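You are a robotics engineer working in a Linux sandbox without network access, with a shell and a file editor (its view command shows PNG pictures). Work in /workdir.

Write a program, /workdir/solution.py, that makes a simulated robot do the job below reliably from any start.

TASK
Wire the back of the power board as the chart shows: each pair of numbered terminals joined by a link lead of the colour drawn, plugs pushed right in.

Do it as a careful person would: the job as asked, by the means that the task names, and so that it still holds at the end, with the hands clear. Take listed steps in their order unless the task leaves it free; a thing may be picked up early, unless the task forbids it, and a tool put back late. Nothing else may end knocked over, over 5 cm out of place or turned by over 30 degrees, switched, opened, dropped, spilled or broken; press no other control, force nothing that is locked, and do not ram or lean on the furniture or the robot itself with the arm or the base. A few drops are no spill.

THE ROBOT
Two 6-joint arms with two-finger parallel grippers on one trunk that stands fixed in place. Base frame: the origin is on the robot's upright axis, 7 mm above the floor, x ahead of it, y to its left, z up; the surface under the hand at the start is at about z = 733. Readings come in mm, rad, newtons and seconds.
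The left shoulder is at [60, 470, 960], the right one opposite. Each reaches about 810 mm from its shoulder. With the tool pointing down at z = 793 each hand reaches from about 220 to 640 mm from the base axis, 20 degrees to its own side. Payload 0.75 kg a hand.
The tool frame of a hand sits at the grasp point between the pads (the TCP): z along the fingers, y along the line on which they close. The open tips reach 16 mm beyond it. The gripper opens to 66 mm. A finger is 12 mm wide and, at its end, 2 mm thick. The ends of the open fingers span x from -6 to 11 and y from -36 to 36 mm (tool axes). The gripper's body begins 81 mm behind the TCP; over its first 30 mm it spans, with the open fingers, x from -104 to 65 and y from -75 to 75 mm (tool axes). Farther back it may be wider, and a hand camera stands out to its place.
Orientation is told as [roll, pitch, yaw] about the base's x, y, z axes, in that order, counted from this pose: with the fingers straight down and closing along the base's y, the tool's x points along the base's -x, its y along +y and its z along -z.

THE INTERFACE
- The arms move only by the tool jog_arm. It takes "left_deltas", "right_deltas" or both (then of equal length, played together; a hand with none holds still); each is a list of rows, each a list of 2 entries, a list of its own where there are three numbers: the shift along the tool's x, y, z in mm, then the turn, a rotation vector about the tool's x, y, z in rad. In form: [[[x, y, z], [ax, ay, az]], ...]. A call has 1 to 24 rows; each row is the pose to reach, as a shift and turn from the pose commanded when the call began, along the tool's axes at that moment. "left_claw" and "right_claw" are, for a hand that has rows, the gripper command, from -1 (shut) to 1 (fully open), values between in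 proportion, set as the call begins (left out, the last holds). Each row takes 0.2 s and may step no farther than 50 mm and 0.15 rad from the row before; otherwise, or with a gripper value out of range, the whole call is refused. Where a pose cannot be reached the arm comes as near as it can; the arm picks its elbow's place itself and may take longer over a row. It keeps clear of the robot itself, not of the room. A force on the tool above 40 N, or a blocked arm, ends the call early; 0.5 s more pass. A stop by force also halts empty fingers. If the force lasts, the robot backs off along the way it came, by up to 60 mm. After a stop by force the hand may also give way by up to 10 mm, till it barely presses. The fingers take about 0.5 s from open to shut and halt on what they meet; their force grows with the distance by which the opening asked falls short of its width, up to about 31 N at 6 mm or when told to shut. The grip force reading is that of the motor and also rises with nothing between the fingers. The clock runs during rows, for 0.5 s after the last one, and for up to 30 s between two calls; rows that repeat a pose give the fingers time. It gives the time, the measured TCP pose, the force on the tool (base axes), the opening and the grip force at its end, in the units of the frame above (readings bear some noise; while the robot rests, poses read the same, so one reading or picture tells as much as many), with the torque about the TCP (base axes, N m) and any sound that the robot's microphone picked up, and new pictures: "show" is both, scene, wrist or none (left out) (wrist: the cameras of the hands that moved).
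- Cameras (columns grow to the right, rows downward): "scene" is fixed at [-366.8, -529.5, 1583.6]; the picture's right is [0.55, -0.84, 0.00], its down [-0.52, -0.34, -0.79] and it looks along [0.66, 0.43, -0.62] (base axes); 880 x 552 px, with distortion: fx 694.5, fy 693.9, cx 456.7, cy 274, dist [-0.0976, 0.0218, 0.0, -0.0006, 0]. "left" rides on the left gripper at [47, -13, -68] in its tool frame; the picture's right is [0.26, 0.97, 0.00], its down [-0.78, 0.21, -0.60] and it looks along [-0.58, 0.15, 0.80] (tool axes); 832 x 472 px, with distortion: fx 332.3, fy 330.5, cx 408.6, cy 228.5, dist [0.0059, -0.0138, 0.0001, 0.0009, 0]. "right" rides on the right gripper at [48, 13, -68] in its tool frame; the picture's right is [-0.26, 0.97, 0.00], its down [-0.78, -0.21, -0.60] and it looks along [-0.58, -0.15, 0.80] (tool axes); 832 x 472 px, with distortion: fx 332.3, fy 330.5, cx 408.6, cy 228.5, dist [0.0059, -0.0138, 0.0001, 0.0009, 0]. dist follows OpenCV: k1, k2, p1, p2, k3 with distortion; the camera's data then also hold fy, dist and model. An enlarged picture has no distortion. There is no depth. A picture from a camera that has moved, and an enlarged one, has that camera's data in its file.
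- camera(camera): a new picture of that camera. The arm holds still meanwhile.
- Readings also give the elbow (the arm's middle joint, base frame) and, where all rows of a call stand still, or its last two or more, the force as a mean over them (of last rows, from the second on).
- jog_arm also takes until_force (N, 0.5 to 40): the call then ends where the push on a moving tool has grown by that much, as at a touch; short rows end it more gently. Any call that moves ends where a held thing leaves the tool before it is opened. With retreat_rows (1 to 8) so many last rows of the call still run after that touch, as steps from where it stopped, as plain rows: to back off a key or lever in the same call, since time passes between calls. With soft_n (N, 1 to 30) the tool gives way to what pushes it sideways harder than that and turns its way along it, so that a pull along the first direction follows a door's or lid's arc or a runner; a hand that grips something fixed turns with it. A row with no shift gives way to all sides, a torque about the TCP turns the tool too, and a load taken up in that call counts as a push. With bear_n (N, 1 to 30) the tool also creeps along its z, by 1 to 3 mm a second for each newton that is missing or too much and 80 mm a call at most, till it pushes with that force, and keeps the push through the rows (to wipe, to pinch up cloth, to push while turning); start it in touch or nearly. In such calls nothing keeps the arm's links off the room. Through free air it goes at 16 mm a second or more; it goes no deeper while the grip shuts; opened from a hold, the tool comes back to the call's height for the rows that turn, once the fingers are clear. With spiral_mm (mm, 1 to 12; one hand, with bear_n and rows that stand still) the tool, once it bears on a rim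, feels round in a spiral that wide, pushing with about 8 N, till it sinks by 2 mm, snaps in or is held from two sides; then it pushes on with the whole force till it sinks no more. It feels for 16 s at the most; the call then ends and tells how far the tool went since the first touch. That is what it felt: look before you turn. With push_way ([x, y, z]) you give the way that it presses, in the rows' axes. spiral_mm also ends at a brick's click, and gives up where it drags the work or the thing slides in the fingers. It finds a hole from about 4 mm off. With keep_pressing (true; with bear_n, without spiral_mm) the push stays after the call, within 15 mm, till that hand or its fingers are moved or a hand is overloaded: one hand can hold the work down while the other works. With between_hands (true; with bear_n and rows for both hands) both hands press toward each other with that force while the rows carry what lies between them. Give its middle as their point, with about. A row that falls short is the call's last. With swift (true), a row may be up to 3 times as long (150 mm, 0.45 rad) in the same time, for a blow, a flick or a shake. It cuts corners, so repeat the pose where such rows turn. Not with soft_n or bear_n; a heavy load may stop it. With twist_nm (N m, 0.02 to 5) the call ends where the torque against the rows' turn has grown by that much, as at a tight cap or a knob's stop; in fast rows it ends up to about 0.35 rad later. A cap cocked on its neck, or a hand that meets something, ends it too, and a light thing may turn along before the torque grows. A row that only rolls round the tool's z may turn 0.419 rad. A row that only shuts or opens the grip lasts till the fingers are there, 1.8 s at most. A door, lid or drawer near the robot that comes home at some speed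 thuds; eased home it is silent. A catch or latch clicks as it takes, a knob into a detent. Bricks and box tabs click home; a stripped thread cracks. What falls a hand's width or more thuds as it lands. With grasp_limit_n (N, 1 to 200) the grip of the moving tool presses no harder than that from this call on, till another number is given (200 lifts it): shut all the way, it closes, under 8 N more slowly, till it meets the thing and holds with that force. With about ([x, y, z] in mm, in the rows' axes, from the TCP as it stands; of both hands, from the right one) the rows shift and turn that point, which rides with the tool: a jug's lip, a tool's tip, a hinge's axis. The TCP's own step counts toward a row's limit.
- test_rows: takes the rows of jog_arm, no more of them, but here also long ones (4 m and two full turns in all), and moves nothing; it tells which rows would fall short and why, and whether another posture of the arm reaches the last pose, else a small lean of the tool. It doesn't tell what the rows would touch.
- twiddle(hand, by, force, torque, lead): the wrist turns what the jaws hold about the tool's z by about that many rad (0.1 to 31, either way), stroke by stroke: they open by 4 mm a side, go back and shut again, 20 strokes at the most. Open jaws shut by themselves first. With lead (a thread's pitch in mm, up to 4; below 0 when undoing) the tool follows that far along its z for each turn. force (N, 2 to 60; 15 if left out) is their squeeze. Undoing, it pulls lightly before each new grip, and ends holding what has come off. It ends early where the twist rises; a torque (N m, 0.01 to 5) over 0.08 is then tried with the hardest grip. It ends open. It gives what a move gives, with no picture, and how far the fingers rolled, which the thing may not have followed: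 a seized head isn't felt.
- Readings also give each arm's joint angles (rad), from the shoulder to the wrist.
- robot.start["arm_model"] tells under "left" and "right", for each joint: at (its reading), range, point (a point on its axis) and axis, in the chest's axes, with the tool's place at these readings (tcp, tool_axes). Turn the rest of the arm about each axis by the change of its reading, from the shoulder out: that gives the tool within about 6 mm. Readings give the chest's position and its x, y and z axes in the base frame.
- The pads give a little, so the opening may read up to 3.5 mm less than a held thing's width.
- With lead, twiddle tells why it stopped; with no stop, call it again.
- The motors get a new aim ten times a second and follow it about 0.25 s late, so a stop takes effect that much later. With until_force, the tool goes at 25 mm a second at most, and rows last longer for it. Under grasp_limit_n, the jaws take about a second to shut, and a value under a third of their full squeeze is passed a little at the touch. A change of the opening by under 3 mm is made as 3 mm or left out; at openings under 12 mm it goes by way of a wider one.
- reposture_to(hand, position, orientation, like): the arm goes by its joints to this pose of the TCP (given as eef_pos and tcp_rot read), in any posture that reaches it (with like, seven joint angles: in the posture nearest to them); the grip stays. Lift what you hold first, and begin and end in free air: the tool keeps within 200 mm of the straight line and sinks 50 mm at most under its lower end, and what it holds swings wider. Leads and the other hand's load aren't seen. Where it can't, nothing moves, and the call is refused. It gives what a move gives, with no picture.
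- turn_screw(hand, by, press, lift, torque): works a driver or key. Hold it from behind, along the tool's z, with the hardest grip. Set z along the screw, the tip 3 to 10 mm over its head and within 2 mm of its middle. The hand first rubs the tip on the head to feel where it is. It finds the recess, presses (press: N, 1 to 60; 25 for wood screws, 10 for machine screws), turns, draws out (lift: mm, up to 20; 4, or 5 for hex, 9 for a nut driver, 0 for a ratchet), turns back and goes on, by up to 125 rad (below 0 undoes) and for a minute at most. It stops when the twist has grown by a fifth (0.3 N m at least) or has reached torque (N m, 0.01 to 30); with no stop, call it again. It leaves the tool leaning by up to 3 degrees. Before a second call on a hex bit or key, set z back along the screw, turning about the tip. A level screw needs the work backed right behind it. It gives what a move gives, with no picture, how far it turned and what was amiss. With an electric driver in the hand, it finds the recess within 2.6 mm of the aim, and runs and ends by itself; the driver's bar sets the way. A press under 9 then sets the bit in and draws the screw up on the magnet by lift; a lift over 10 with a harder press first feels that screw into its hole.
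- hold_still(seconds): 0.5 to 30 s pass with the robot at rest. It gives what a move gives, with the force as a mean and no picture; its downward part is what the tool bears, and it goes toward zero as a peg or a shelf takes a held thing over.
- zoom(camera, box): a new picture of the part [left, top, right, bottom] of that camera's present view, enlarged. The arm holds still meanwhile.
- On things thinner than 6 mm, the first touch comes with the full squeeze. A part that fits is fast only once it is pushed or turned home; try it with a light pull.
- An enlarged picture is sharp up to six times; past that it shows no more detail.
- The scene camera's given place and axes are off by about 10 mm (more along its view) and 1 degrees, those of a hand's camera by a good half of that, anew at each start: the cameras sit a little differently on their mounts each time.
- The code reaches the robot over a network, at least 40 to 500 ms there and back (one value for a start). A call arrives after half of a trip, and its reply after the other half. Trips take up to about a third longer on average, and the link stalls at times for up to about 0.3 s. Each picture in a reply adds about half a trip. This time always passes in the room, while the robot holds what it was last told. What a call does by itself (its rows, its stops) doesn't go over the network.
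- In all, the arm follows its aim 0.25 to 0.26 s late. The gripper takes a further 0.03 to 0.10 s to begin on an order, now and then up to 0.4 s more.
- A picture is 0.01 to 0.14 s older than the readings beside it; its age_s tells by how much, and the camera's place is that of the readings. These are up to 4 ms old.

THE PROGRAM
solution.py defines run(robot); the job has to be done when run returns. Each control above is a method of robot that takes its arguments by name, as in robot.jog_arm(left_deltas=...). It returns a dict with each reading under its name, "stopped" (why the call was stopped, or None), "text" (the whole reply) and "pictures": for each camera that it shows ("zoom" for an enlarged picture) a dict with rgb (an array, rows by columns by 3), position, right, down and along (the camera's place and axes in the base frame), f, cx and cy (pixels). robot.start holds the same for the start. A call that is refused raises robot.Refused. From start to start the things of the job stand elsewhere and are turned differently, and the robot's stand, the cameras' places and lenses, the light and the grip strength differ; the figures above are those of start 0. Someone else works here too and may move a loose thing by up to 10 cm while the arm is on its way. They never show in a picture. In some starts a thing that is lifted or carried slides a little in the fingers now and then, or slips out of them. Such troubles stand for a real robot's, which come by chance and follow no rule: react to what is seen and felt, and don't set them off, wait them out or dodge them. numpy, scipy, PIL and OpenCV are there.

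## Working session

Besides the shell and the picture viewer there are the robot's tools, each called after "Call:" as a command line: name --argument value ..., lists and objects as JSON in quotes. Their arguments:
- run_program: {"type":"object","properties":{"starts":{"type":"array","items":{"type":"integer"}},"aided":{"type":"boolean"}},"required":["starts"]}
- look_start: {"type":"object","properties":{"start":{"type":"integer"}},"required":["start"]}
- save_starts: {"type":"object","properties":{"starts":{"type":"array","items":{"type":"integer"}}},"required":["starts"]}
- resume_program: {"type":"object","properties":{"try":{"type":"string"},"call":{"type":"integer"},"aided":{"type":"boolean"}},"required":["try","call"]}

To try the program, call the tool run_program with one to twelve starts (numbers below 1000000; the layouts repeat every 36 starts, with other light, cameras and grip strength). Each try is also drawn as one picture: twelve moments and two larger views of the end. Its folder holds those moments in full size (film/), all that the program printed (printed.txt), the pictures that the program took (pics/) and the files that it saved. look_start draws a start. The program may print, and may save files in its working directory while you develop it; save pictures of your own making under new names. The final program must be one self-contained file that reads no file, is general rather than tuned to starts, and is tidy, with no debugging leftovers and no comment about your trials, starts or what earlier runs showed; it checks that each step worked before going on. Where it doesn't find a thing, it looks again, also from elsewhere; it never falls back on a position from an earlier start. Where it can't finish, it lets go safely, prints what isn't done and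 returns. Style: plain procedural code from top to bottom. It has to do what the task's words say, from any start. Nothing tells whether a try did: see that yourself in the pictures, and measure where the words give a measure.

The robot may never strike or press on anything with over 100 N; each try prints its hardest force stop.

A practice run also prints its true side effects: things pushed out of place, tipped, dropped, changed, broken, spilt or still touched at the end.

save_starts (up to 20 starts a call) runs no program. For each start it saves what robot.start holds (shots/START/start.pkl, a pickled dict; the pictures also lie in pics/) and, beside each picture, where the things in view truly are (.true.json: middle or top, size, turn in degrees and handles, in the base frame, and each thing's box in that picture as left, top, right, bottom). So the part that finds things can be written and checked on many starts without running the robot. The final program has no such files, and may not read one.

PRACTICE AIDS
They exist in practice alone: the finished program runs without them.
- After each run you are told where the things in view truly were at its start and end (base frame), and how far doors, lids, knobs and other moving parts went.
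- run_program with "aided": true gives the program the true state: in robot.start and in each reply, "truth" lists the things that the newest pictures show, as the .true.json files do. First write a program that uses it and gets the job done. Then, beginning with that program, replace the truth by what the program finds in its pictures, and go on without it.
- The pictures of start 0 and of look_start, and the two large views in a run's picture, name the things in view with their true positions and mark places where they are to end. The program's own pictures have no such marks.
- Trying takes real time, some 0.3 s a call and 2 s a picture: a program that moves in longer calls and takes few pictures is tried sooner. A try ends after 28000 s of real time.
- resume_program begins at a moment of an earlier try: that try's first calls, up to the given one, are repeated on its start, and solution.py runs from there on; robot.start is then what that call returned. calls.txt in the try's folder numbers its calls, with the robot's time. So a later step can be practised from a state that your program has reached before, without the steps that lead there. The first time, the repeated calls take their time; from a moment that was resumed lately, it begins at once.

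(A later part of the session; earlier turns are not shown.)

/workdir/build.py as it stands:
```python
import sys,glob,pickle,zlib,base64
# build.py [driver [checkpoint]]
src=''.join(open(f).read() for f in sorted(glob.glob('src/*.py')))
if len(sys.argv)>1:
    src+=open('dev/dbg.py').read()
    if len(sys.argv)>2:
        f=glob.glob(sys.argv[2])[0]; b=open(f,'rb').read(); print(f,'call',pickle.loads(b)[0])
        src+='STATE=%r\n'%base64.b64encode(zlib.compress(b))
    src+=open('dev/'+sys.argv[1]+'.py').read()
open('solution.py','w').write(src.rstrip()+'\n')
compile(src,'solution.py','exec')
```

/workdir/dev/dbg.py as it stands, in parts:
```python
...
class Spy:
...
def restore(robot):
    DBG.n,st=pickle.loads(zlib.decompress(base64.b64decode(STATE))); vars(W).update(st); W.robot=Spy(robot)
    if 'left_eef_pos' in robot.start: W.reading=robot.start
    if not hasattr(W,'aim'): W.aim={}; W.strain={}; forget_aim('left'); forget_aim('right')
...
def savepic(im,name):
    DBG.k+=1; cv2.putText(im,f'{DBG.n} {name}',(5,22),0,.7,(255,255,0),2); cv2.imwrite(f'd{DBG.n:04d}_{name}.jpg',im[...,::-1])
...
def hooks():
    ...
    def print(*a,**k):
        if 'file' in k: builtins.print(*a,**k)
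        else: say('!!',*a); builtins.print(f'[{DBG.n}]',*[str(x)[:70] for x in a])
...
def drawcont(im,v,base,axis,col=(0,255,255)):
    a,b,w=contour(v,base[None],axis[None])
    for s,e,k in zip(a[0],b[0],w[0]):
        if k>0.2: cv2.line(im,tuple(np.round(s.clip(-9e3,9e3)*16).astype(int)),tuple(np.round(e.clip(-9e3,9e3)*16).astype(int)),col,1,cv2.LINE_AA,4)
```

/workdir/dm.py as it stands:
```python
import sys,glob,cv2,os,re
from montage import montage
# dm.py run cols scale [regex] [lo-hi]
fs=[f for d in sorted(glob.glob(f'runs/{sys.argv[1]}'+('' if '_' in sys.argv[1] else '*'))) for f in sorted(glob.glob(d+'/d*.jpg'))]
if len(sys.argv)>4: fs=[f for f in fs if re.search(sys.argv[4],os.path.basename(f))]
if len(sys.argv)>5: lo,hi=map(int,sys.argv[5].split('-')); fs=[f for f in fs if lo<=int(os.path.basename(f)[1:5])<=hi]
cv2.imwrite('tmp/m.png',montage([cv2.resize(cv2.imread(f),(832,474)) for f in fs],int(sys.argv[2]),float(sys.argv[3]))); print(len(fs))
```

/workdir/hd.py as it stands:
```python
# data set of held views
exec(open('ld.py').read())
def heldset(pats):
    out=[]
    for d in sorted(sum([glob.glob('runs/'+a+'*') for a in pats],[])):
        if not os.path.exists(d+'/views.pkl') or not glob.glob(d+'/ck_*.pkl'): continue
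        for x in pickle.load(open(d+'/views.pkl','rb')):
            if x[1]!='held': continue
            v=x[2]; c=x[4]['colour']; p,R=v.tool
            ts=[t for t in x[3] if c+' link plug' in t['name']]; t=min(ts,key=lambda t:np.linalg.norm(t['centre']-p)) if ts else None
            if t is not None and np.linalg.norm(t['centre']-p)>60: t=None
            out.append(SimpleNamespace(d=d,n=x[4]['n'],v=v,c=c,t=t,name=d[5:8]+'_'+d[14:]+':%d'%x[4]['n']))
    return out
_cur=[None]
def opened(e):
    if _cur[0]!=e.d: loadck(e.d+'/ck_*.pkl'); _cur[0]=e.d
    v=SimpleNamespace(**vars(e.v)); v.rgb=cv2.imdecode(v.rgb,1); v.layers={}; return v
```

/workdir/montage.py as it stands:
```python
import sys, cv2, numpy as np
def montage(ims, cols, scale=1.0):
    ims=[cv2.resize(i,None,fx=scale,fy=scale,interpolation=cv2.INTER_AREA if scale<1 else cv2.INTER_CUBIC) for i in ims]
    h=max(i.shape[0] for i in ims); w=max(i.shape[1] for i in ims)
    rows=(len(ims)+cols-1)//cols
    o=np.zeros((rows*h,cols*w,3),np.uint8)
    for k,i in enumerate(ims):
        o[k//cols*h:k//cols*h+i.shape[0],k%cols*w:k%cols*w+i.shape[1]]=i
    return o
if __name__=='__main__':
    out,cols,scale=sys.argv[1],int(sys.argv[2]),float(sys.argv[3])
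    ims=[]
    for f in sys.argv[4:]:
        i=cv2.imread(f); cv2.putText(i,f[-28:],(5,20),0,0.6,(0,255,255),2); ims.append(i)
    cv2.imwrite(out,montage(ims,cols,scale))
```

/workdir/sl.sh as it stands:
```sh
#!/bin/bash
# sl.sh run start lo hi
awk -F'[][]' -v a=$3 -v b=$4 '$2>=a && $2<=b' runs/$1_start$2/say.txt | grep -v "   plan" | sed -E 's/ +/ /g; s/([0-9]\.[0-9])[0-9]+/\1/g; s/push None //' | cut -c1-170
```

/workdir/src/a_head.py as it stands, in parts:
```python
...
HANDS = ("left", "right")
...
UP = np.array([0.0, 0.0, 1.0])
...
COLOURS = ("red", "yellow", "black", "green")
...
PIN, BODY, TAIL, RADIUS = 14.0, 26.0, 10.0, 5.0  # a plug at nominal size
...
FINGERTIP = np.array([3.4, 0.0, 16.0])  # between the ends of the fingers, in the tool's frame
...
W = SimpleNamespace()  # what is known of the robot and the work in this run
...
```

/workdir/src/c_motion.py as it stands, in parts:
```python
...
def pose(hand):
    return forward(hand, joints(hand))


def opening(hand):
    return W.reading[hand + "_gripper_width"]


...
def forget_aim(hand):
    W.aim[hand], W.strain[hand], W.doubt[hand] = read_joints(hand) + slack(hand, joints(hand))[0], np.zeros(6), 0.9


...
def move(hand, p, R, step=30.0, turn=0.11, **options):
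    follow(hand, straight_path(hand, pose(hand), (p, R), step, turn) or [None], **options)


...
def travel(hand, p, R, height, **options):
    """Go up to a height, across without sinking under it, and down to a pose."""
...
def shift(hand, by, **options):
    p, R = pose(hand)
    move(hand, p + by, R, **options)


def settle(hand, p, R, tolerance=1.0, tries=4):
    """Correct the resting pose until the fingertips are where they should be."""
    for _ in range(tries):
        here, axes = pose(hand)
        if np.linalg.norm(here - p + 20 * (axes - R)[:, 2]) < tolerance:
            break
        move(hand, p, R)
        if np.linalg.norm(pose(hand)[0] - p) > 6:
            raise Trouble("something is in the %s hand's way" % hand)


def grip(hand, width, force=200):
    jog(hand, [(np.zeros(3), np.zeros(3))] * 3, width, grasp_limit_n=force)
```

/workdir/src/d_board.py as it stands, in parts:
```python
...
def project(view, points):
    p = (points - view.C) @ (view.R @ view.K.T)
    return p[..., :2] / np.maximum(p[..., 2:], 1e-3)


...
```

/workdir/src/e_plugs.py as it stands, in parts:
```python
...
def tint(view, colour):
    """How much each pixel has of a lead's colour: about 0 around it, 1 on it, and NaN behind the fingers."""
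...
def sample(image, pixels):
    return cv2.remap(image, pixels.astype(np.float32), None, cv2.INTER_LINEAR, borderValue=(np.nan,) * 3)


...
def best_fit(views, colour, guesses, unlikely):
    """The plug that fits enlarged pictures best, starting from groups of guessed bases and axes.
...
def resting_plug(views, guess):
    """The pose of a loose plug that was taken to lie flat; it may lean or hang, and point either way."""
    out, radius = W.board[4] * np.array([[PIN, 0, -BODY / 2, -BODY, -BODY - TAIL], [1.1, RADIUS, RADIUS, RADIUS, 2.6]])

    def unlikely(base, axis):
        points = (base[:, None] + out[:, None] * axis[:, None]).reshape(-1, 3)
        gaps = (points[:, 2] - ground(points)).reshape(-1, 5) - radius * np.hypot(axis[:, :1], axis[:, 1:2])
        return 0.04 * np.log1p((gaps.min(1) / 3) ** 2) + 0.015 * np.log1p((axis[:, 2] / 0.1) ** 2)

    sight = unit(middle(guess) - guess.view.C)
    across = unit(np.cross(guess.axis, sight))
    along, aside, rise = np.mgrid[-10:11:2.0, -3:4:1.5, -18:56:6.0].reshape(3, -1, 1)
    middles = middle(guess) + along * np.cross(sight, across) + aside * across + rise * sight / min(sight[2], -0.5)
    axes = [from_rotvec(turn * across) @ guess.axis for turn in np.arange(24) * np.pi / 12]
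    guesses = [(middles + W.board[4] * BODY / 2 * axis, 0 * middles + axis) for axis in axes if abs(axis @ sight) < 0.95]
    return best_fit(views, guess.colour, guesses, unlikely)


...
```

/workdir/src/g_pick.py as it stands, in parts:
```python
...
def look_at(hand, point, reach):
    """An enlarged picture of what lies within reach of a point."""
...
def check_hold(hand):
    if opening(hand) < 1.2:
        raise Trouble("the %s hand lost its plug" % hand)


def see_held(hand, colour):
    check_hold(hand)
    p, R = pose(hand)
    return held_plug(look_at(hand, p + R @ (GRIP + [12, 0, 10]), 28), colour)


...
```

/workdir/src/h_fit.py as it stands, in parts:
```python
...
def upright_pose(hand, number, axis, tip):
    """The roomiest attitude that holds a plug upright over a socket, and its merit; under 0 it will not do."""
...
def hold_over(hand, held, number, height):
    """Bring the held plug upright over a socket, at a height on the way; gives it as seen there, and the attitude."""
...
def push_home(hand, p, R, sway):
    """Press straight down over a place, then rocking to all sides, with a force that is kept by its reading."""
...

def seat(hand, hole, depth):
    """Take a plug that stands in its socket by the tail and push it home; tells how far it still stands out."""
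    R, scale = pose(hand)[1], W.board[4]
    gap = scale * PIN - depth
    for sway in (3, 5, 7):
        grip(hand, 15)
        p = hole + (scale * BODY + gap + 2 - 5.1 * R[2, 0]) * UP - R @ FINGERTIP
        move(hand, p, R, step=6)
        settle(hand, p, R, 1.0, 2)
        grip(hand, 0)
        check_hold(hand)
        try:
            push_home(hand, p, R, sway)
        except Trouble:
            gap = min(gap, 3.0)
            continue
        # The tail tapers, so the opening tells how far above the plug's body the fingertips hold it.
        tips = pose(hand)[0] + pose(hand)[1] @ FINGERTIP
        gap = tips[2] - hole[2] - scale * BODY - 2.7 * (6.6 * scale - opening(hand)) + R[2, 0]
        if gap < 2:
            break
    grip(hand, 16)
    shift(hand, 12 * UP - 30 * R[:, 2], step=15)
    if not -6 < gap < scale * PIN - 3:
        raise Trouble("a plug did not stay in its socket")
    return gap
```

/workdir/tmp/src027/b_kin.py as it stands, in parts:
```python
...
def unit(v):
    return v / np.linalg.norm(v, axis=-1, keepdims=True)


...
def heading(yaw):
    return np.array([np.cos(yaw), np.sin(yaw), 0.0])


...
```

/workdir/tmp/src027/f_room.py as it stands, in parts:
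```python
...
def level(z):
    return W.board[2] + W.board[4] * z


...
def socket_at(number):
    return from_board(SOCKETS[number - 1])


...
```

View /workdir/tmp/m.png

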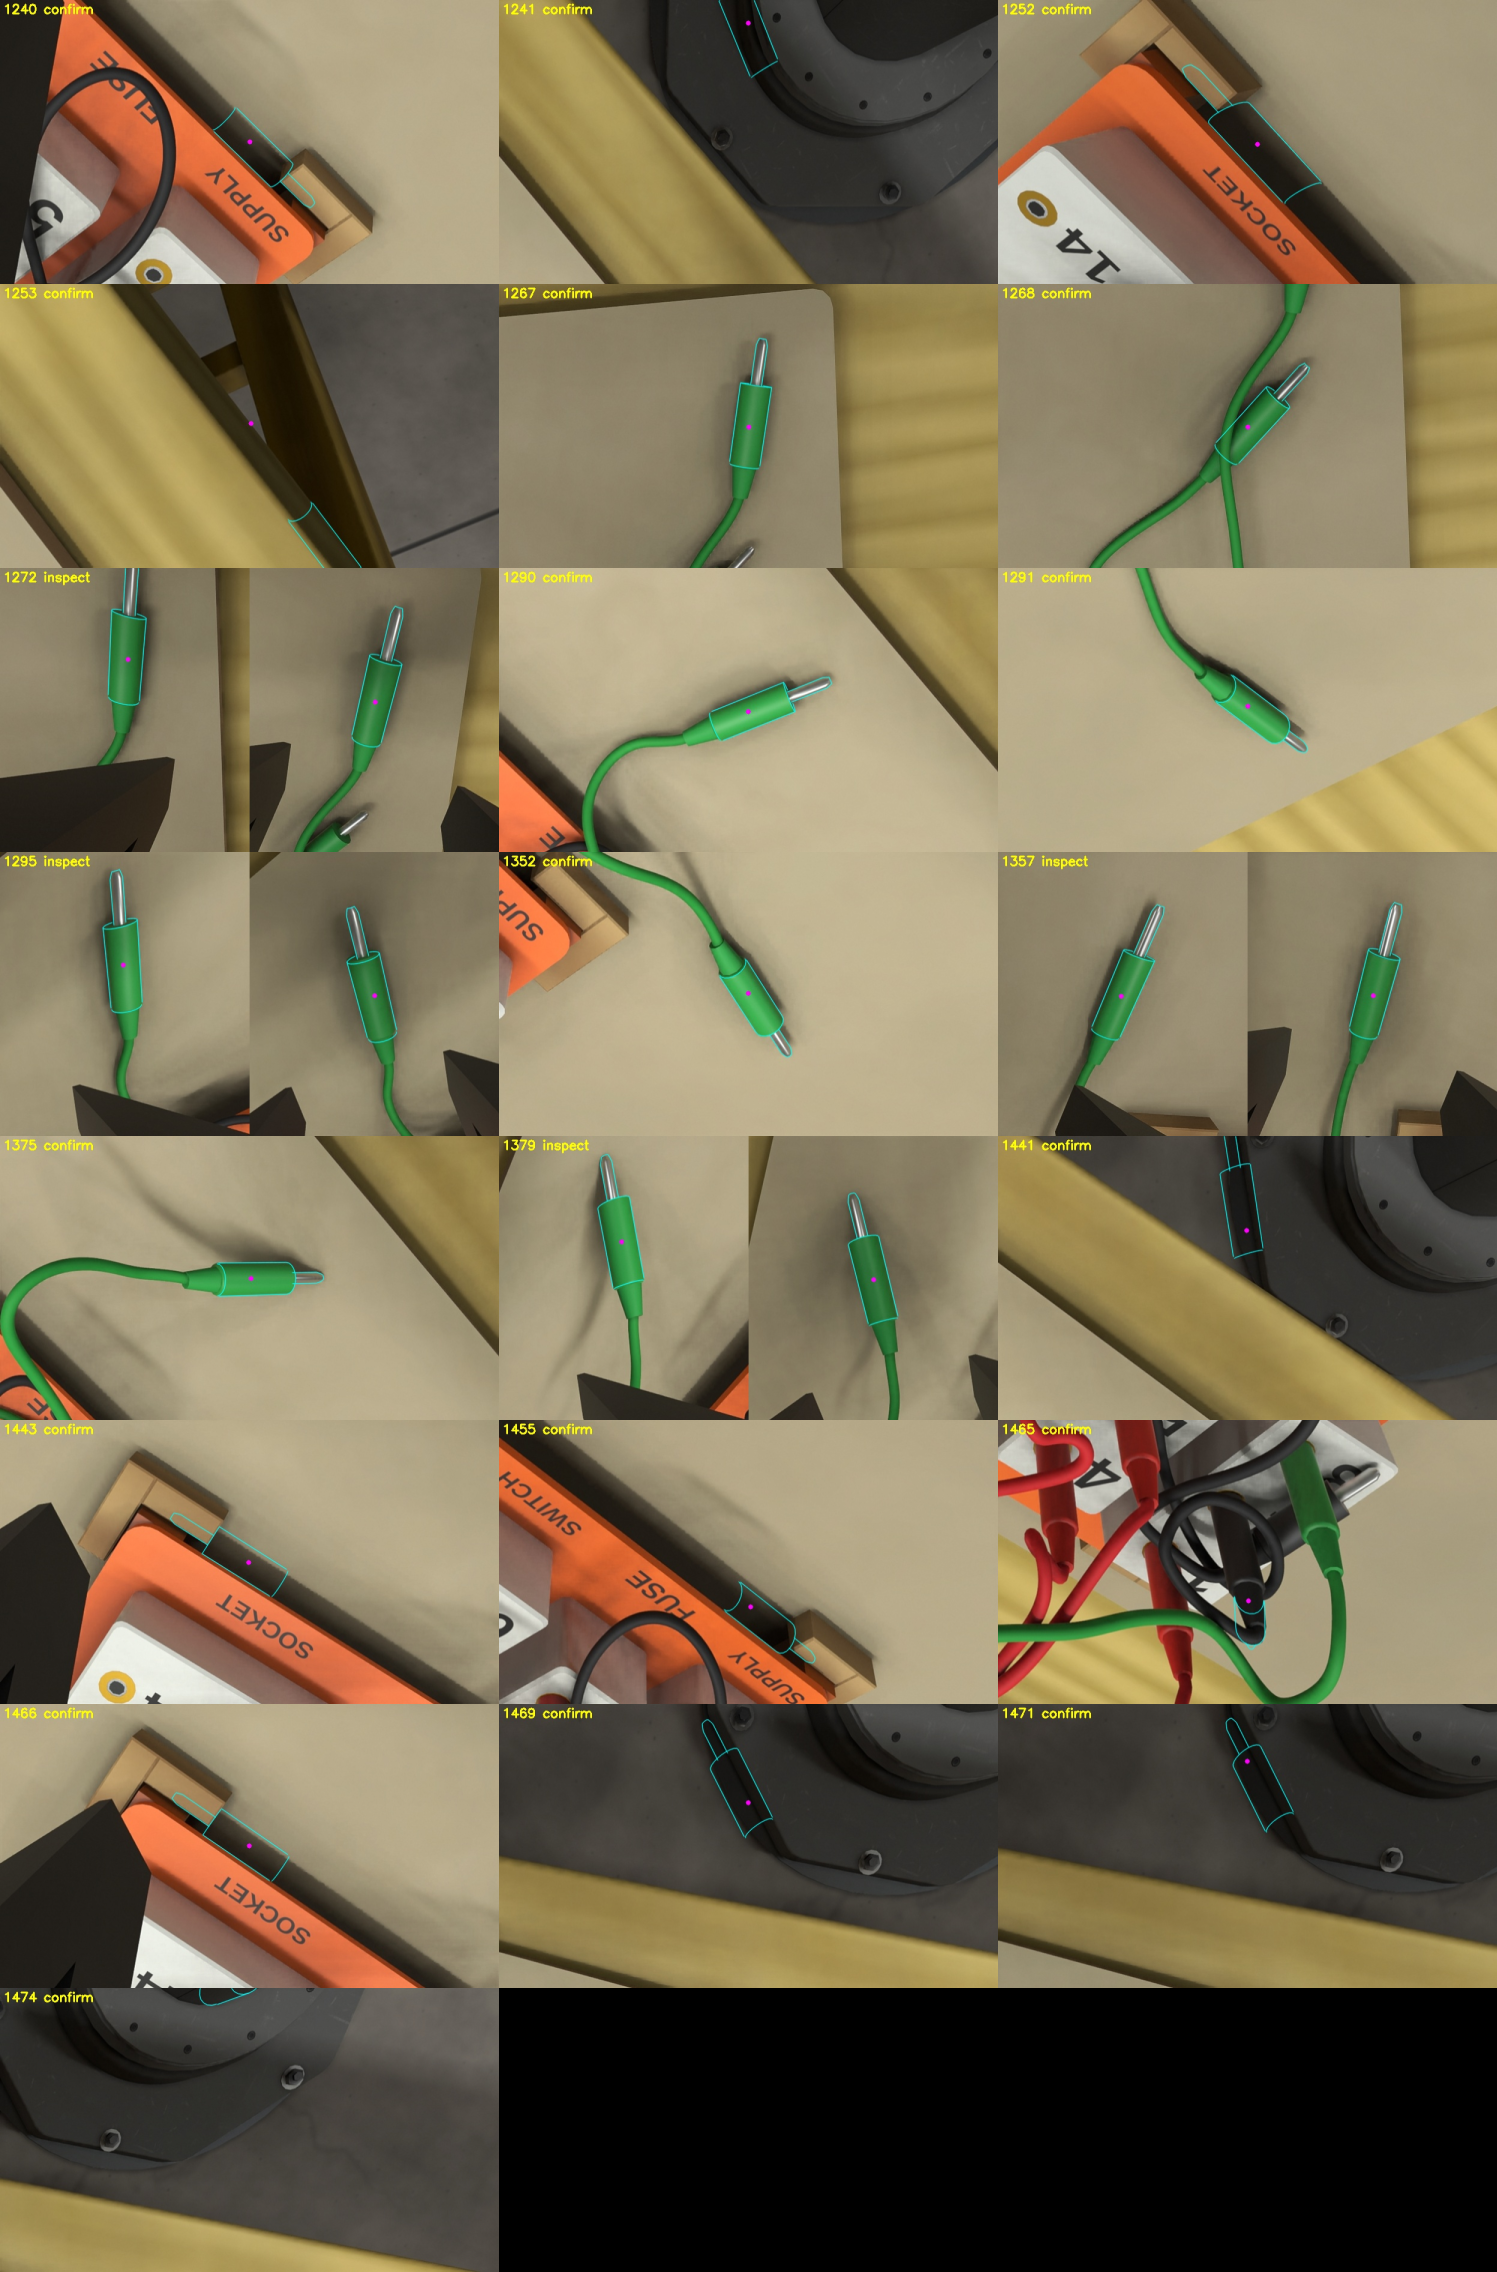

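```bash
cd /workdir && OMP_NUM_THREADS=1 python3 t46.py 027,031
```

```text
[2.19 1.84 1.66 1.42 1.41 1.13 0.93 0.85 0.77 0.25 0.25 0.21 0.13 0.13 0.12 0.12 0.11 0.1  0.09 0.08 0.08 0.08 0.08 0.08 0.07 0.07 0.07 0.07 0.05 0.05]
```

View /workdir/tmp/m.png

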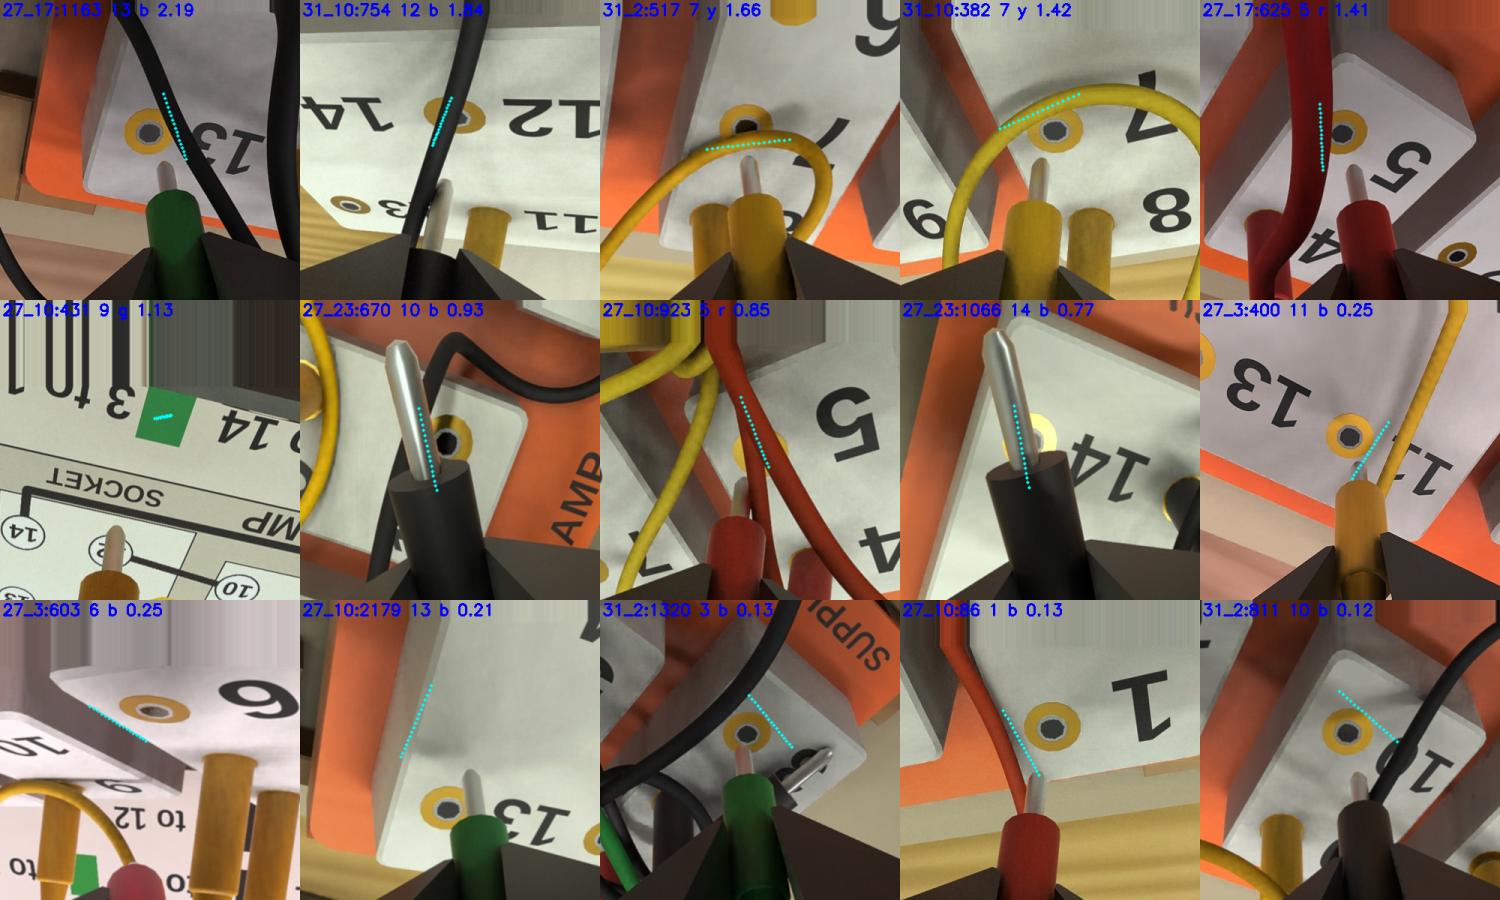

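```bash
cd /workdir && ./sl.sh 031 2 512 545
```

```text
[512] at [ -91.9 -109.9 13.7] miss [1.7 2.3 0.2 ] F [3.9, 1.3, -3.7] w 8.0
[513] held angle 22 y 0.0 out 15.1 tip [15.2 -0.1 36.7] s82 w 8.0 world y-68 t18 truth[390.0, -229.0, 817.0] y-42.0 t18
[514] at [-71.3 21.5 51.3] miss [-0.7 -1.1 1.2] F [-4.1, -5.3, 0.2] w 8.0
[515] at [ 5.3 19.3 41.9] miss [ 1.2 -3.7 -1.6] F [-0.4, 0.1, 2.0] w 8.0
[516] at [ 2.2 20.8 13.2] miss [-1.5 -1.6 -2.3] F [0.7, 1.2, 1.9] w 8.0
[517] held angle 22 y 0.2 out 15.0 tip [15.4 -0.1 36.4] s62 w 8.0 world y-228 t0 truth[507.0, -111.0, 818.0] y-110.0 t1
[517] ring 7 [-0.5 -0.8 0. ]
[518] at [-3.7 18. 6.5] miss [-1.5 -0.2 -1.9 ] F [7.8, 5.5, -3.7] w 8.0
[519] at [-4.1 17.8 2.5] miss [-2.0 -0.3 1.1 ] push [0. 0. 0.] F [-5.8, -4.4, 5.1] w 8.0
[520] at [-2.1 19.8 2.8 ] miss [0.3 1.2 3.8] push [0. 0. 0.] F [-5.5, -5.5, 4.6] w 8.0
[521] at [-1.8 19.5 7.2] miss [ 0.2 -0.3 0.4] push [0. 0. 0.] F [1.3, -0.5, -3.9] w 8.0
[522] at [ 2.8 21.6 6.8] miss [-1.0 -0.3 1.0] F [-5.9, -5.6, 1.2] w 8.0
[523] at [ 3.5 22.0 -1.2] miss [-0.3 -0.0 -0.5] push [-0. -0. -1.5] F [-1.6, -1.1, 4.6] w 8.0
[524] at [ 3.8 22.1 -4.2] miss [ 0.3 0.0 -0.4] push [-0. -0. -4.] F [1.0, 0.4, 7.1] w 8.0
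[525] at [ 3.7 22.0 -7.1] miss [ 0.1 0.0 -0.3] push [-0. -0. -8.] F [0.1, 0.5, 12.4] w 8.0
[526] at [ 3.7 22.1 -7.2] miss [-0. 0.1 -0.1] push [0. 0. 0.] F [3.1, 2.9, 4.2] w 8.0
[528] at [-1.5 20.7 8.6] miss [-1.8 0.9 -2.4] F [6.3, 4.9, -3.4] w 15.0
[529] at [-0.6 21.1 11.5 ] miss [-0.8 1.2 0.4] F [1.8, 1.4, -3.7] w 14.8
[530] at [ 0.0 20.6 10.5] miss [-0.2 0.5 -0.5] F [5.7, 6.1, -2.8] w 14.8
[532] at [-0.4 19.3 8.9 ] miss [-0.9 -0.5 -1.2] push [ 0. 0. -12.] F [-1.8, -0.6, 18.6] w 5.0
[533] at [-0.6 19.4 8.9 ] miss [-1.1 -0.4 -0.0] push [ 0. 0. -18.0] F [-0.7, -0.1, 24.7] w 5.0
[534] at [-0.8 19.8 8.6 ] miss [-1.3 -0.0 -0.3] push [ 0. 0. -23.4] F [-2.3, -2.1, 32.1] w 5.0
[535] at [-0.6 19.7 8.6 ] miss [-1.1 -0.1 -0.0] push [ 3. 0. -24.5] F [-2.3, 0.5, 28.3] w 5.0
[536] at [-1.0 19.6 8.4] miss [-1.5 -0.1 -0.1] push [ -3. 0. -26.7] F [1.0, -2.0, 32.8] w 5.0
[537] at [-1.2 19.6 8.4] miss [-1.7 -0.1 -0.0] push [ 0. 3. -26.3] F [-4.7, -6.2, 31.2] w 5.0
[538] at [-1.1 18.7 8.2] miss [-1.7 -1.0 -0.2] push [ 0. -3. -26.7] F [-6.5, -2.5, 30.8] w 5.0
[539] at [-1.1 18.7 8.2] miss [-1.7 -1.0 -0.0] push [ 0. 0. -29.5] F [-7.6, -6.9, 32.8] w 5.0
[540] at [-0.6 19.4 10.0] miss [0.6 0.5 1.8] push [0. 0. 0.] F [-2.9, -1.9, 1.0] w 5.0
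[542] at [ 0.1 21.9 12.3] miss [0.0 1.8 1.7] F [-3.7, -3.2, -0.6] w 15.2
[543] at [ 1.0 20.4 11.0] miss [0.6 0.2 0.4] F [0.3, 1.2, -0.5] w 15.2
[545] at [ 0.5 19.3 10.2 ] miss [-0.0 -0.7 -0.7] push [ 0. 0. -12.] F [-1.3, -0.8, 16.7] w 5.2
```

```bash
cd /workdir && cp -r src tmp/src031 && python3 - <<'E'
import re
def sub(f,a,b):
    s=open(f).read(); assert s.count(a)==1,(f,a,s.count(a)); open(f,'w').write(s.replace(a,b))
# motion
sub('src/c_motion.py','''        if np.linalg.norm(pose(hand)[0] - p) > 6:
''','''        if np.linalg.norm(pose(hand)[0] - p) > 6 and np.linalg.norm(W.reading[hand + "_wrist_force"]) > 12:
''')
# seeing
sub('src/e_plugs.py','''    return best_fit(views, guess.colour, guesses, unlikely)
''','''    plug = best_fit(views, guess.colour, guesses, unlikely)
    if plug.colour == "black" and not any(gleams(view, plug) for view in views):
        plug.score *= 0.5
    return plug


def gleams(view, plug):
    """Whether a black plug has the bright steel pin that tells it from a shadow."""
    out, aside = np.mgrid[3:12:1.0, -1.2:1.3:0.3][..., None]
    pin = plug.base + out * plug.axis + aside * unit(np.cross(plug.axis, plug.base - view.C))
    steel, body = (np.log(sample(view.rgb.astype(np.float32), project(view, points)) + 12)
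                   for points in (pin, pin - 20 * plug.axis))
    return np.percentile((2 * steel.min(2) - steel.max(2)).max(1), 65) > np.median(body) + 0.75


def standing_plug(view, colour, number):
    """The plug that stands in a socket, or None."""
    hole = socket_at(number)

    def unlikely(base, axis):
        return (0.05 * np.sum(np.cross(hole - base, axis) ** 2, 1) + 3 * np.sum(axis[:, :2] ** 2, 1)
                + 0.05 * np.maximum(np.abs(base[:, 2] - hole[2] - 5) - 7, 0))

    x, y, rise = np.mgrid[-0.16:0.17:0.04, -0.16:0.17:0.04, -1:1.1:1].reshape(3, -1)
    axes = unit(np.stack([x, y, 0 * x - 1], 1))
    plug = best_fit([view], colour, [(hole - (gap + rise)[:, None] * axes, axes) for gap in range(0, 13, 3)], unlikely)
    return plug if plug.score > 0.15 else None


def cord_across(view, hole):
    """The way from a socket to a cord that seems to lie across its rim, or None."""
    turn, off, along = np.mgrid[0:6.2:0.2, 0:6.1:0.75, -8:8.1:1].reshape(3, -1, 17)
    places = (off + 1j * along) * np.exp(1j * turn)
    pixels = project(view, hole + np.stack([places.real, places.imag, 2 + 0 * off], 2))
    covered = np.any([np.nan_to_num(sample(tint(view, colour), pixels)).min(1) > 0.55 for colour in COLOURS], 0)
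    return heading(np.angle(places[covered, 8].sum())) if covered.any() else None
''')
E
cat > dev/e16.py <<'E'
def run(robot):
    restore(robot); hooks(); h='right'; DBG.n=517; W.fitted[11]='yellow'
    for k in HANDS: forget_aim(k)
    held=see_held(h,'yellow')
    for k in range(3): settle(h,pose(h)[0]+2*UP,pose(h)[1],0.3,2)
    for flip,far in ((1,14),(-1,14),(-1,24)):
        held,R=hold_over(h,held,7,50); ring=socket_at(7); w=cord_across(held.view,ring); print('way',w)
        way=flip*(w if w is not None else way0); way0=flip*way; ac=np.cross(UP,way); DBG.verbose=True
        a=ring-(4 if flip>0 else 10)*way+6.5*ac-R@held.tip
        move(h,a+7*UP,R,step=5); move(h,a-1.5*UP,R,step=2,push=-1*UP); move(h,ring+far*way+6.5*ac-R@held.tip-1.5*UP,R,step=2,push=-1*UP)
        see_held(h,'yellow'); shift(h,12*UP,step=4,push=0*UP); DBG.verbose=False
    held,R=hold_over(h,held,7,50); print('way',cord_across(held.view,ring))
E
python3 build.py e16 runs/031_start2/ck_w2.pkl; grep -n "^517\b" runs/031_start2/calls.txt | cut -c1-100
```

```text
runs/031_start2/ck_w2.pkl call 382
517:517 712.0 s zoom
```

Call:
resume_program --try "031_start2" --call 517 --aided true

```text
start 2: the program ran to its end; ended at 746 s after 30 calls; force stops 0; side effects: pw yellow1 a is still touched; pw yellow1 lead is still touched; picture: runs/032_start2/film.png
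truly, at the start (base frame, mm): yellow link lead middle [582.0, 331.0, 737.0]; yellow link plug middle [528.0, 388.0, 740.0], turned 55.0 degrees; yellow link plug middle [510.0, 361.0, 740.0], turned 55.0 degrees; green link lead middle [551.0, 204.0, 753.0]; green link plug middle [495.0, 221.0, 751.0], turned 36.0 degrees; green link plug middle [442.0, 251.0, 751.0], turned 74.0 degrees; red link lead middle [509.0, 143.0, 750.0]; red link plug middle [453.0, 197.0, 752.0], turned 35.0 degrees; red link plug middle [459.0, 83.0, 752.0], turned 158.0 degrees; black link lead middle [533.0, 80.0, 748.0]; black link plug middle [438.0, 151.0, 751.0], turned 57.0 degrees; black link plug middle [435.0, 121.0, 751.0], turned 86.0 degrees; yellow link lead middle [538.0, -656.0, 737.0]; yellow link plug middle [519.0, -595.0, 740.0], turned 64.0 degrees; yellow link plug middle [446.0, -623.0, 740.0], turned 50.0 degrees; black link lead middle [442.0, -345.0, 749.0]
truly, at the end (base frame, mm): yellow link lead middle [511.0, -179.0, 849.0]; yellow link plug middle [511.0, -109.0, 818.0], turned -111.0 degrees; yellow link plug middle [510.0, -218.0, 794.0], turned -38.0 degrees; green link lead middle [550.0, 202.0, 753.0]; green link plug middle [495.0, 221.0, 751.0], turned 35.0 degrees; green link plug middle [442.0, 249.0, 751.0], turned 66.0 degrees; red link lead middle [509.0, 143.0, 750.0]; red link plug middle [453.0, 197.0, 752.0], turned 35.0 degrees; red link plug middle [460.0, 83.0, 752.0], turned 158.0 degrees; black link lead middle [533.0, 80.0, 748.0]; black link plug middle [438.0, 150.0, 751.0], turned 56.0 degrees; black link plug middle [434.0, 121.0, 751.0], turned 85.0 degrees; yellow link lead middle [529.0, -126.0, 810.0]; yellow link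 plug middle [534.0, -114.0, 794.0], turned -12.0 degrees; yellow link plug middle [514.0, -164.0, 794.0], turned 89.0 degrees; black link lead middle [442.0, -345.0, 749.0]
[526] way [0.98 0.2  0.  ]
[533] way [0.96 0.3  0.  ]
[540] way [-1.   -0.06  0.  ]
[547] way [0.96 0.28 0.  ]
```

```bash
cd /workdir && ./sl.sh 032 2 517 550; python3 dm.py 032_start2 3 0.65 held
```

```text
[518] held angle 22 y 0.1 out 15.0 tip [15.4 -0.1 36.5] s61 w 8.0 world y-189 t0 truth[507.0, -111.0, 818.0] y-110.0 t1
[526] held angle 22 y 0.2 out 14.9 tip [15.4 -0.1 36.4] s62 w 8.0 world y-235 t1 truth[508.0, -110.0, 816.0] y-110.0 t1
[526] !! way [0.9 0.2 0. ]
[527] at [-4.0 27.1 7.3] miss [-1.7 0. -3.1] F [0.6, 0.8, 1.9] w 8.0
[528] at [-3.5 27.6 2.7] miss [-1.1 0.4 0.8] push [-0. -0. -1.] F [-1.4, -0.2, 6.9] w 8.0
[529] at [10.9 37.5 2.6] miss [-2.7 3.9 0.7] push [-0. -0. -1.] F [-8.1, -7.0, 5.9] w 8.0
[530] held angle 23 y 0.2 out 15.2 tip [15.4 -0.1 36.7] s54 w 8.0 world y-266 t1 truth[519.0, -96.0, 807.0] y-110.0 t1
[531] at [10.7 36.2 10.7] miss [-0.4 -1.2 -3.9] push [0. 0. 0.] F [0.6, 0.9, -4.7] w 8.0
[533] held angle 24 y 0.3 out 14.5 tip [16.0 -0.0 35.7] s56 w 8.0 world y-249 t2 truth[509.0, -109.0, 816.0] y-110.0 t2
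[533] !! way [0.9 0.3 0. ]
[534] at [15.6 23.8 7.4] miss [-0.4 1.8 -2.4] F [-4.8, -2.3, 1.2] w 8.0
[535] at [15.4 24.1 2.7] miss [-0.5 2.1 1.2] push [-0. -0. -1.] F [0.2, 1.0, 10.8] w 8.0
[536] at [-5.2 9.2 -1. ] miss [-0.6 -1.6 -2.4] push [-0. -0. -1.] F [7.7, 5.0, -3.1] w 8.0
[537] held angle 15 y -0.8 out 20.3 tip [13.2 -0.6 43.0] s21 w 8.0 world y-78 t7 truth[498.0, -121.0, 803.0] y-110.0 t2
[538] at [-5.5 8.6 9.4] miss [-0.4 -0.5 -1.5] push [0. 0. 0.] F [1.2, 0.9, -3.8] w 8.0
[540] held angle 22 y 0.1 out 14.9 tip [15.5 -0.1 36.3] s50 w 8.0 world y-96 t1 truth[508.0, -109.0, 819.0] y-111.0 t1
[540] !! way [-1. -0.0 0. ]
[541] at [-8.4 25.3 8.2 ] miss [-1.2 -1.3 -2.2] F [6.0, 5.4, -2.5] w 8.0
[542] at [-8.4 26.4 2.7] miss [-0.9 -0.2 0.7] push [-0. -0. -1.] F [-6.8, -6.0, 6.0] w 8.0
[543] at [22.4 37.0 2.8] miss [-2.6 2.6 0.8] push [-0. -0. -1.] F [-8.3, -5.3, 3.6] w 8.0
[544] held angle 23 y 0.2 out 15.3 tip [15.5 -0.1 36.7] s77 w 8.0 world y-73 t0 truth[529.0, -99.0, 807.0] y-110.0 t0
[545] at [23.5 36.7 13.3] miss [ 0.9 -0.5 -1.4] push [0. 0. 0.] F [0.2, 1.5, -3.4] w 8.0
[547] held angle 23 y 0.2 out 15.3 tip [15.5 -0.1 36.7] s68 w 8.0 world y-247 t1 truth[511.0, -108.0, 819.0] y-111.0 t1
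[547] !! way [0.9 0.2 0. ]
8
```

View /workdir/tmp/m.png

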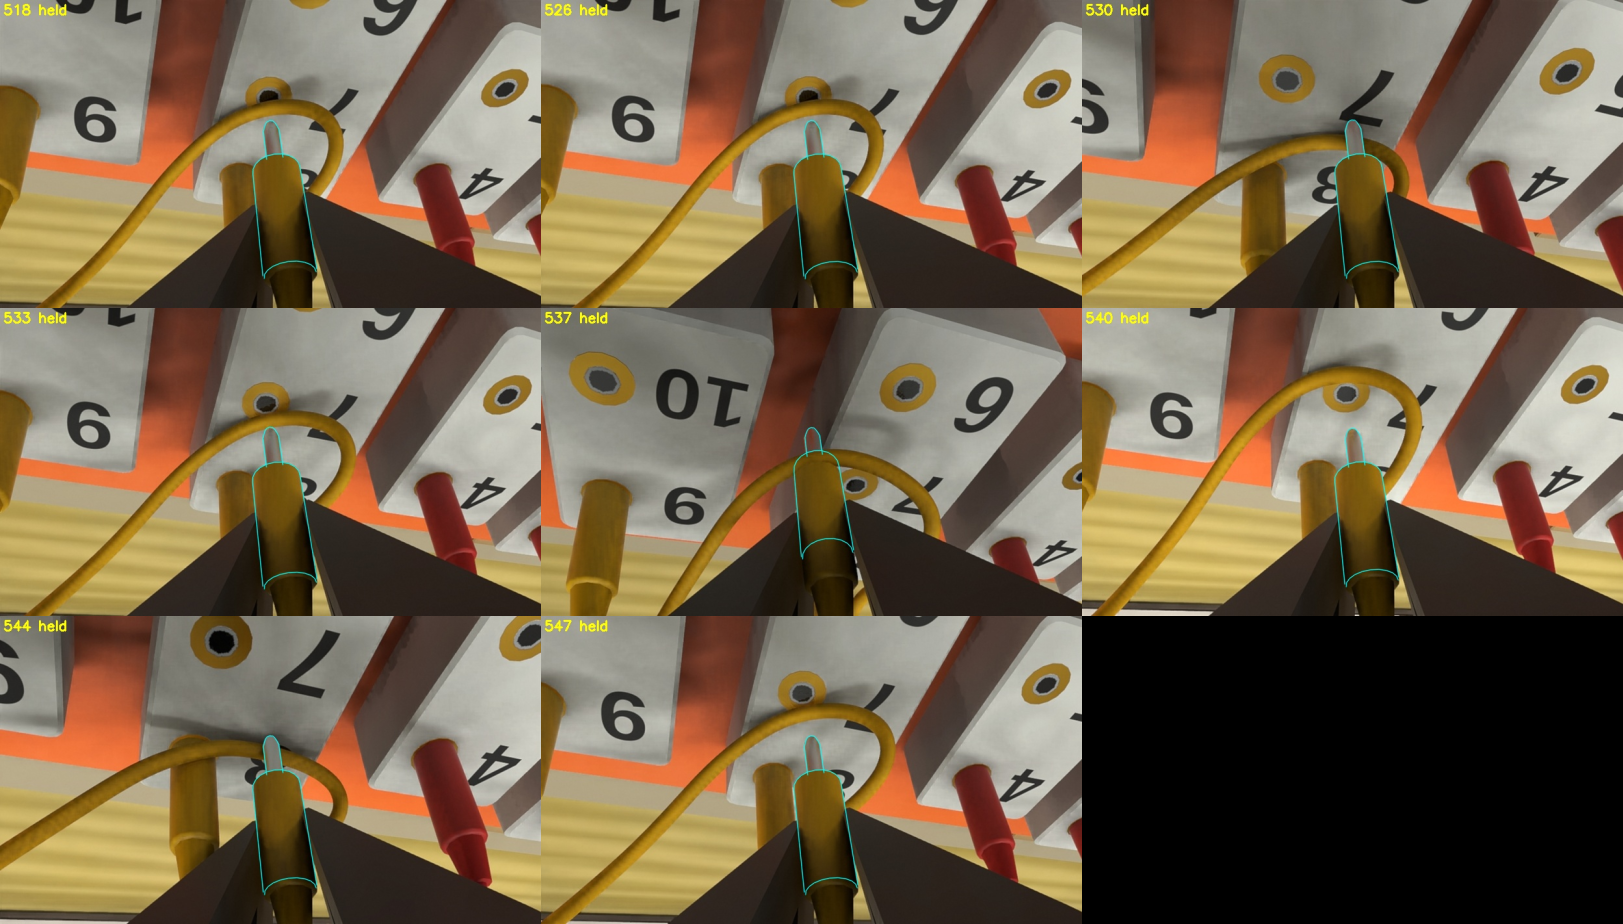

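```bash
cd /workdir && python3 - <<'E'
def sub(f,a,b):
    s=open(f).read(); assert s.count(a)==1,(f,a,s.count(a)); open(f,'w').write(s.replace(a,b))
s=open('src/h_fit.py').read()
s=s[:s.index('def seat(')]+'''def press(hand, hole, gap, sway):
    """Take a plug that stands in its socket by the tail and push it home; tells how far it still stands out."""
    R, scale = pose(hand)[1], W.board[4]
    lean = -R[2, 0]
    edge = FINGERTIP + [3.5 * lean, 0, 0]
    p = hole + (scale * BODY + gap + 2 + (5.1 - 3.5 * lean) * lean) * UP - R @ edge
    grip(hand, 15)
    move(hand, p, R, step=6)
    settle(hand, p, R, 1.0, 3)
    grip(hand, 0)
    check_hold(hand)
    push_home(hand, p, R, sway)
    # The tail tapers, so the opening tells how far above the plug's body the fingertips hold it.
    tips = pose(hand)[0] + pose(hand)[1] @ edge
    return tips[2] - hole[2] - scale * BODY - 2.7 * (6.6 * scale - opening(hand)) - lean


'''
open('src/h_fit.py','w').write(s)
E
cat > dev/e17.py <<'E'
def run(robot):
    restore(robot); hooks(); h='right'; hole=socket_at(7)+[-0.3,-0.6,0]; del W.fitted[7]
    def pic(n):
        v=look_at(h,hole+8*UP,30); pl=standing_plug(v,'yellow',7); im=v.rgb.copy()
        if pl: drawcont(im,v,pl.base,pl.axis); print(n,'%.2f %.1f'%(pl.score,(pl.base-hole)[2]))
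        savepic(im,n)
    ax=np.array([np.sin(.35),0,np.cos(.35)]); m,R=upright_pose(h,7,ax,FINGERTIP-10*ax); print(m,R[:,2])
    corner=FINGERTIP+[0,0,0]; p=hole-R@corner-5.1*R[2,0]*UP; way=unit(np.array([.98,.2,0])); way=-unit(R[:,0]*[1,1,0])
    travel(h,p+55*UP-15*R[:,2],R,level(90),width=14); pic('a'); DBG.verbose=True
    move(h,p+30*UP-5*way,R,step=5); settle(h,p+30*UP-5*way,R)
    move(h,p+5*UP-5*way,R,step=4,push=0*UP); move(h,p-1*UP-5*way,R,step=2,push=0*UP); grip(h,11); pic('b')
    move(h,p-0*UP+10*way,R,step=2,push=2*way); pic('c')
    move(h,p-0*UP+16*way,R,step=2,push=2*way); pic('d')
    grip(h,15); move(h,p+15*UP,R,step=4,push=0*UP); move(h,p+45*UP-10*way,R,step=8); pic('e')
    print(press(h,hole,3,3)); grip(h,16); shift(h,12*UP-30*R[:,2]); pic('f')
E
python3 build.py e17 runs/031_start2/ck_w3.pkl
```

```text
runs/031_start2/ck_w3.pkl call 570
```

Call:
resume_program --try "031_start2" --call 570 --aided true

```text
start 2: the program ran to its end; ended at 806 s after 35 calls; force stops 0; side effects: none; picture: runs/033_start2/film.png
truly, at the start (base frame, mm): yellow link lead middle [582.0, 331.0, 737.0]; yellow link plug middle [528.0, 388.0, 740.0], turned 55.0 degrees; yellow link plug middle [510.0, 361.0, 740.0], turned 55.0 degrees; green link lead middle [551.0, 204.0, 753.0]; green link plug middle [495.0, 221.0, 751.0], turned 36.0 degrees; green link plug middle [442.0, 251.0, 751.0], turned 74.0 degrees; red link lead middle [509.0, 143.0, 750.0]; red link plug middle [453.0, 197.0, 752.0], turned 35.0 degrees; red link plug middle [459.0, 83.0, 752.0], turned 158.0 degrees; black link lead middle [533.0, 80.0, 748.0]; black link plug middle [438.0, 151.0, 751.0], turned 57.0 degrees; black link plug middle [435.0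, 121.0, 751.0], turned 86.0 degrees; yellow link lead middle [538.0, -656.0, 737.0]; yellow link plug middle [519.0, -595.0, 740.0], turned 64.0 degrees; yellow link plug middle [446.0, -623.0, 740.0], turned 50.0 degrees; black link lead middle [442.0, -345.0, 749.0]
truly, at the end (base frame, mm): yellow link lead middle [508.0, -168.0, 825.0]; yellow link plug middle [508.0, -110.0, 794.0], turned -102.0 degrees; yellow link plug middle [510.0, -218.0, 794.0], turned -38.0 degrees; green link lead middle [550.0, 202.0, 753.0]; green link plug middle [495.0, 221.0, 751.0], turned 35.0 degrees; green link plug middle [442.0, 249.0, 751.0], turned 66.0 degrees; red link lead middle [509.0, 143.0, 750.0]; red link plug middle [453.0, 197.0, 752.0], turned 35.0 degrees; red link plug middle [460.0, 83.0, 752.0], turned 158.0 degrees; black link lead middle [533.0, 80.0, 748.0]; black link plug middle [438.0, 150.0, 751.0], turned 56.0 degrees; black link plug middle [434.0, 121.0, 751.0], turned 85.0 degrees; yellow link lead middle [531.0, -126.0, 810.0]; yellow link plug middle [534.0, -114.0, 794.0], turned -12.0 degrees; yellow link plug middle [514.0, -164.0, 794.0], turned 89.0 degrees; black link lead middle [442.0, -345.0, 749.0]
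[570] 1.4200000000000002 [ 0.32  0.12 -0.94]
[572] a 0.24 -2.0
[581] b 0.24 -1.8
[583] c 0.37 -1.7
[585] d 0.39 -1.3
[589] e 0.33 -1.5
[602] 0.20403997848930672
[605] f 0.33 -2.0
```

```bash
cd /workdir && ./sl.sh 033 2 570 590; python3 dm.py 033_start2 3 0.65
```

```text
[570] !! 1.4 [ 0.3 0.1 -0.9]
[572] !! a 0.2 -2.0
[573] at [-2.7 14.2 11.2] miss [ 0.8 -3.3 -0.3] F [-2.5, -1.9, 3.0] w 14.2
[574] at [-0.7 16.4 12.3] miss [ 3.2 -1.4 0.6] F [-5.3, -4.0, 1.4] w 14.2
[575] at [-3.1 15.8 11.8 ] miss [ 0.7 -1.6 0.1] F [6.2, 4.9, -2.8] w 14.2
[576] at [-2.8 17.3 12.0] miss [ 1.2 -0.2 0.3] F [-4.4, -5.3, 0.9] w 14.2
[577] at [-3.9 16.1 10.0] miss [-0.0 -1.2 -1.5] F [2.1, 0.9, 2.4] w 14.2
[578] at [-2.6 17.9 -8.6] miss [1.6 0.2 4.7] push [0. 0. 0.] F [1.7, -0.5, 6.3] w 14.2
[579] at [ 0.0 20. -11.1] miss [4.6 1.8 8.2] push [0. 0. 0.] F [-1.4, -2.5, 6.3] w 14.4
[581] !! b 0.2 -1.8
[582] at [ 10.5 28.3 -10.9] miss [2.4 2.7 7.3] push [1.8 0.7 0. ] F [-8.7, -7.2, 5.9] w 11.4
[583] !! c 0.3 -1.7
[584] at [ 11.4 29.1 -11.1] miss [-2.1 1.3 7.2] push [1.8 0.7 0. ] F [-14.8, -11.4, 11.3] w 11.6
[585] !! d 0.3 -1.3
[587] at [-0.3 20.5 -4.1] miss [-0.3 0.6 -0.8] push [0. 0. 0.] F [7.1, 6.0, -3.2] w 15.6
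[588] at [-9.6 15.4 26.4] miss [-1.0 0.8 -0.1] F [5.9, 6.9, -2.8] w 15.6
[589] !! e 0.3 -1.5
6
```

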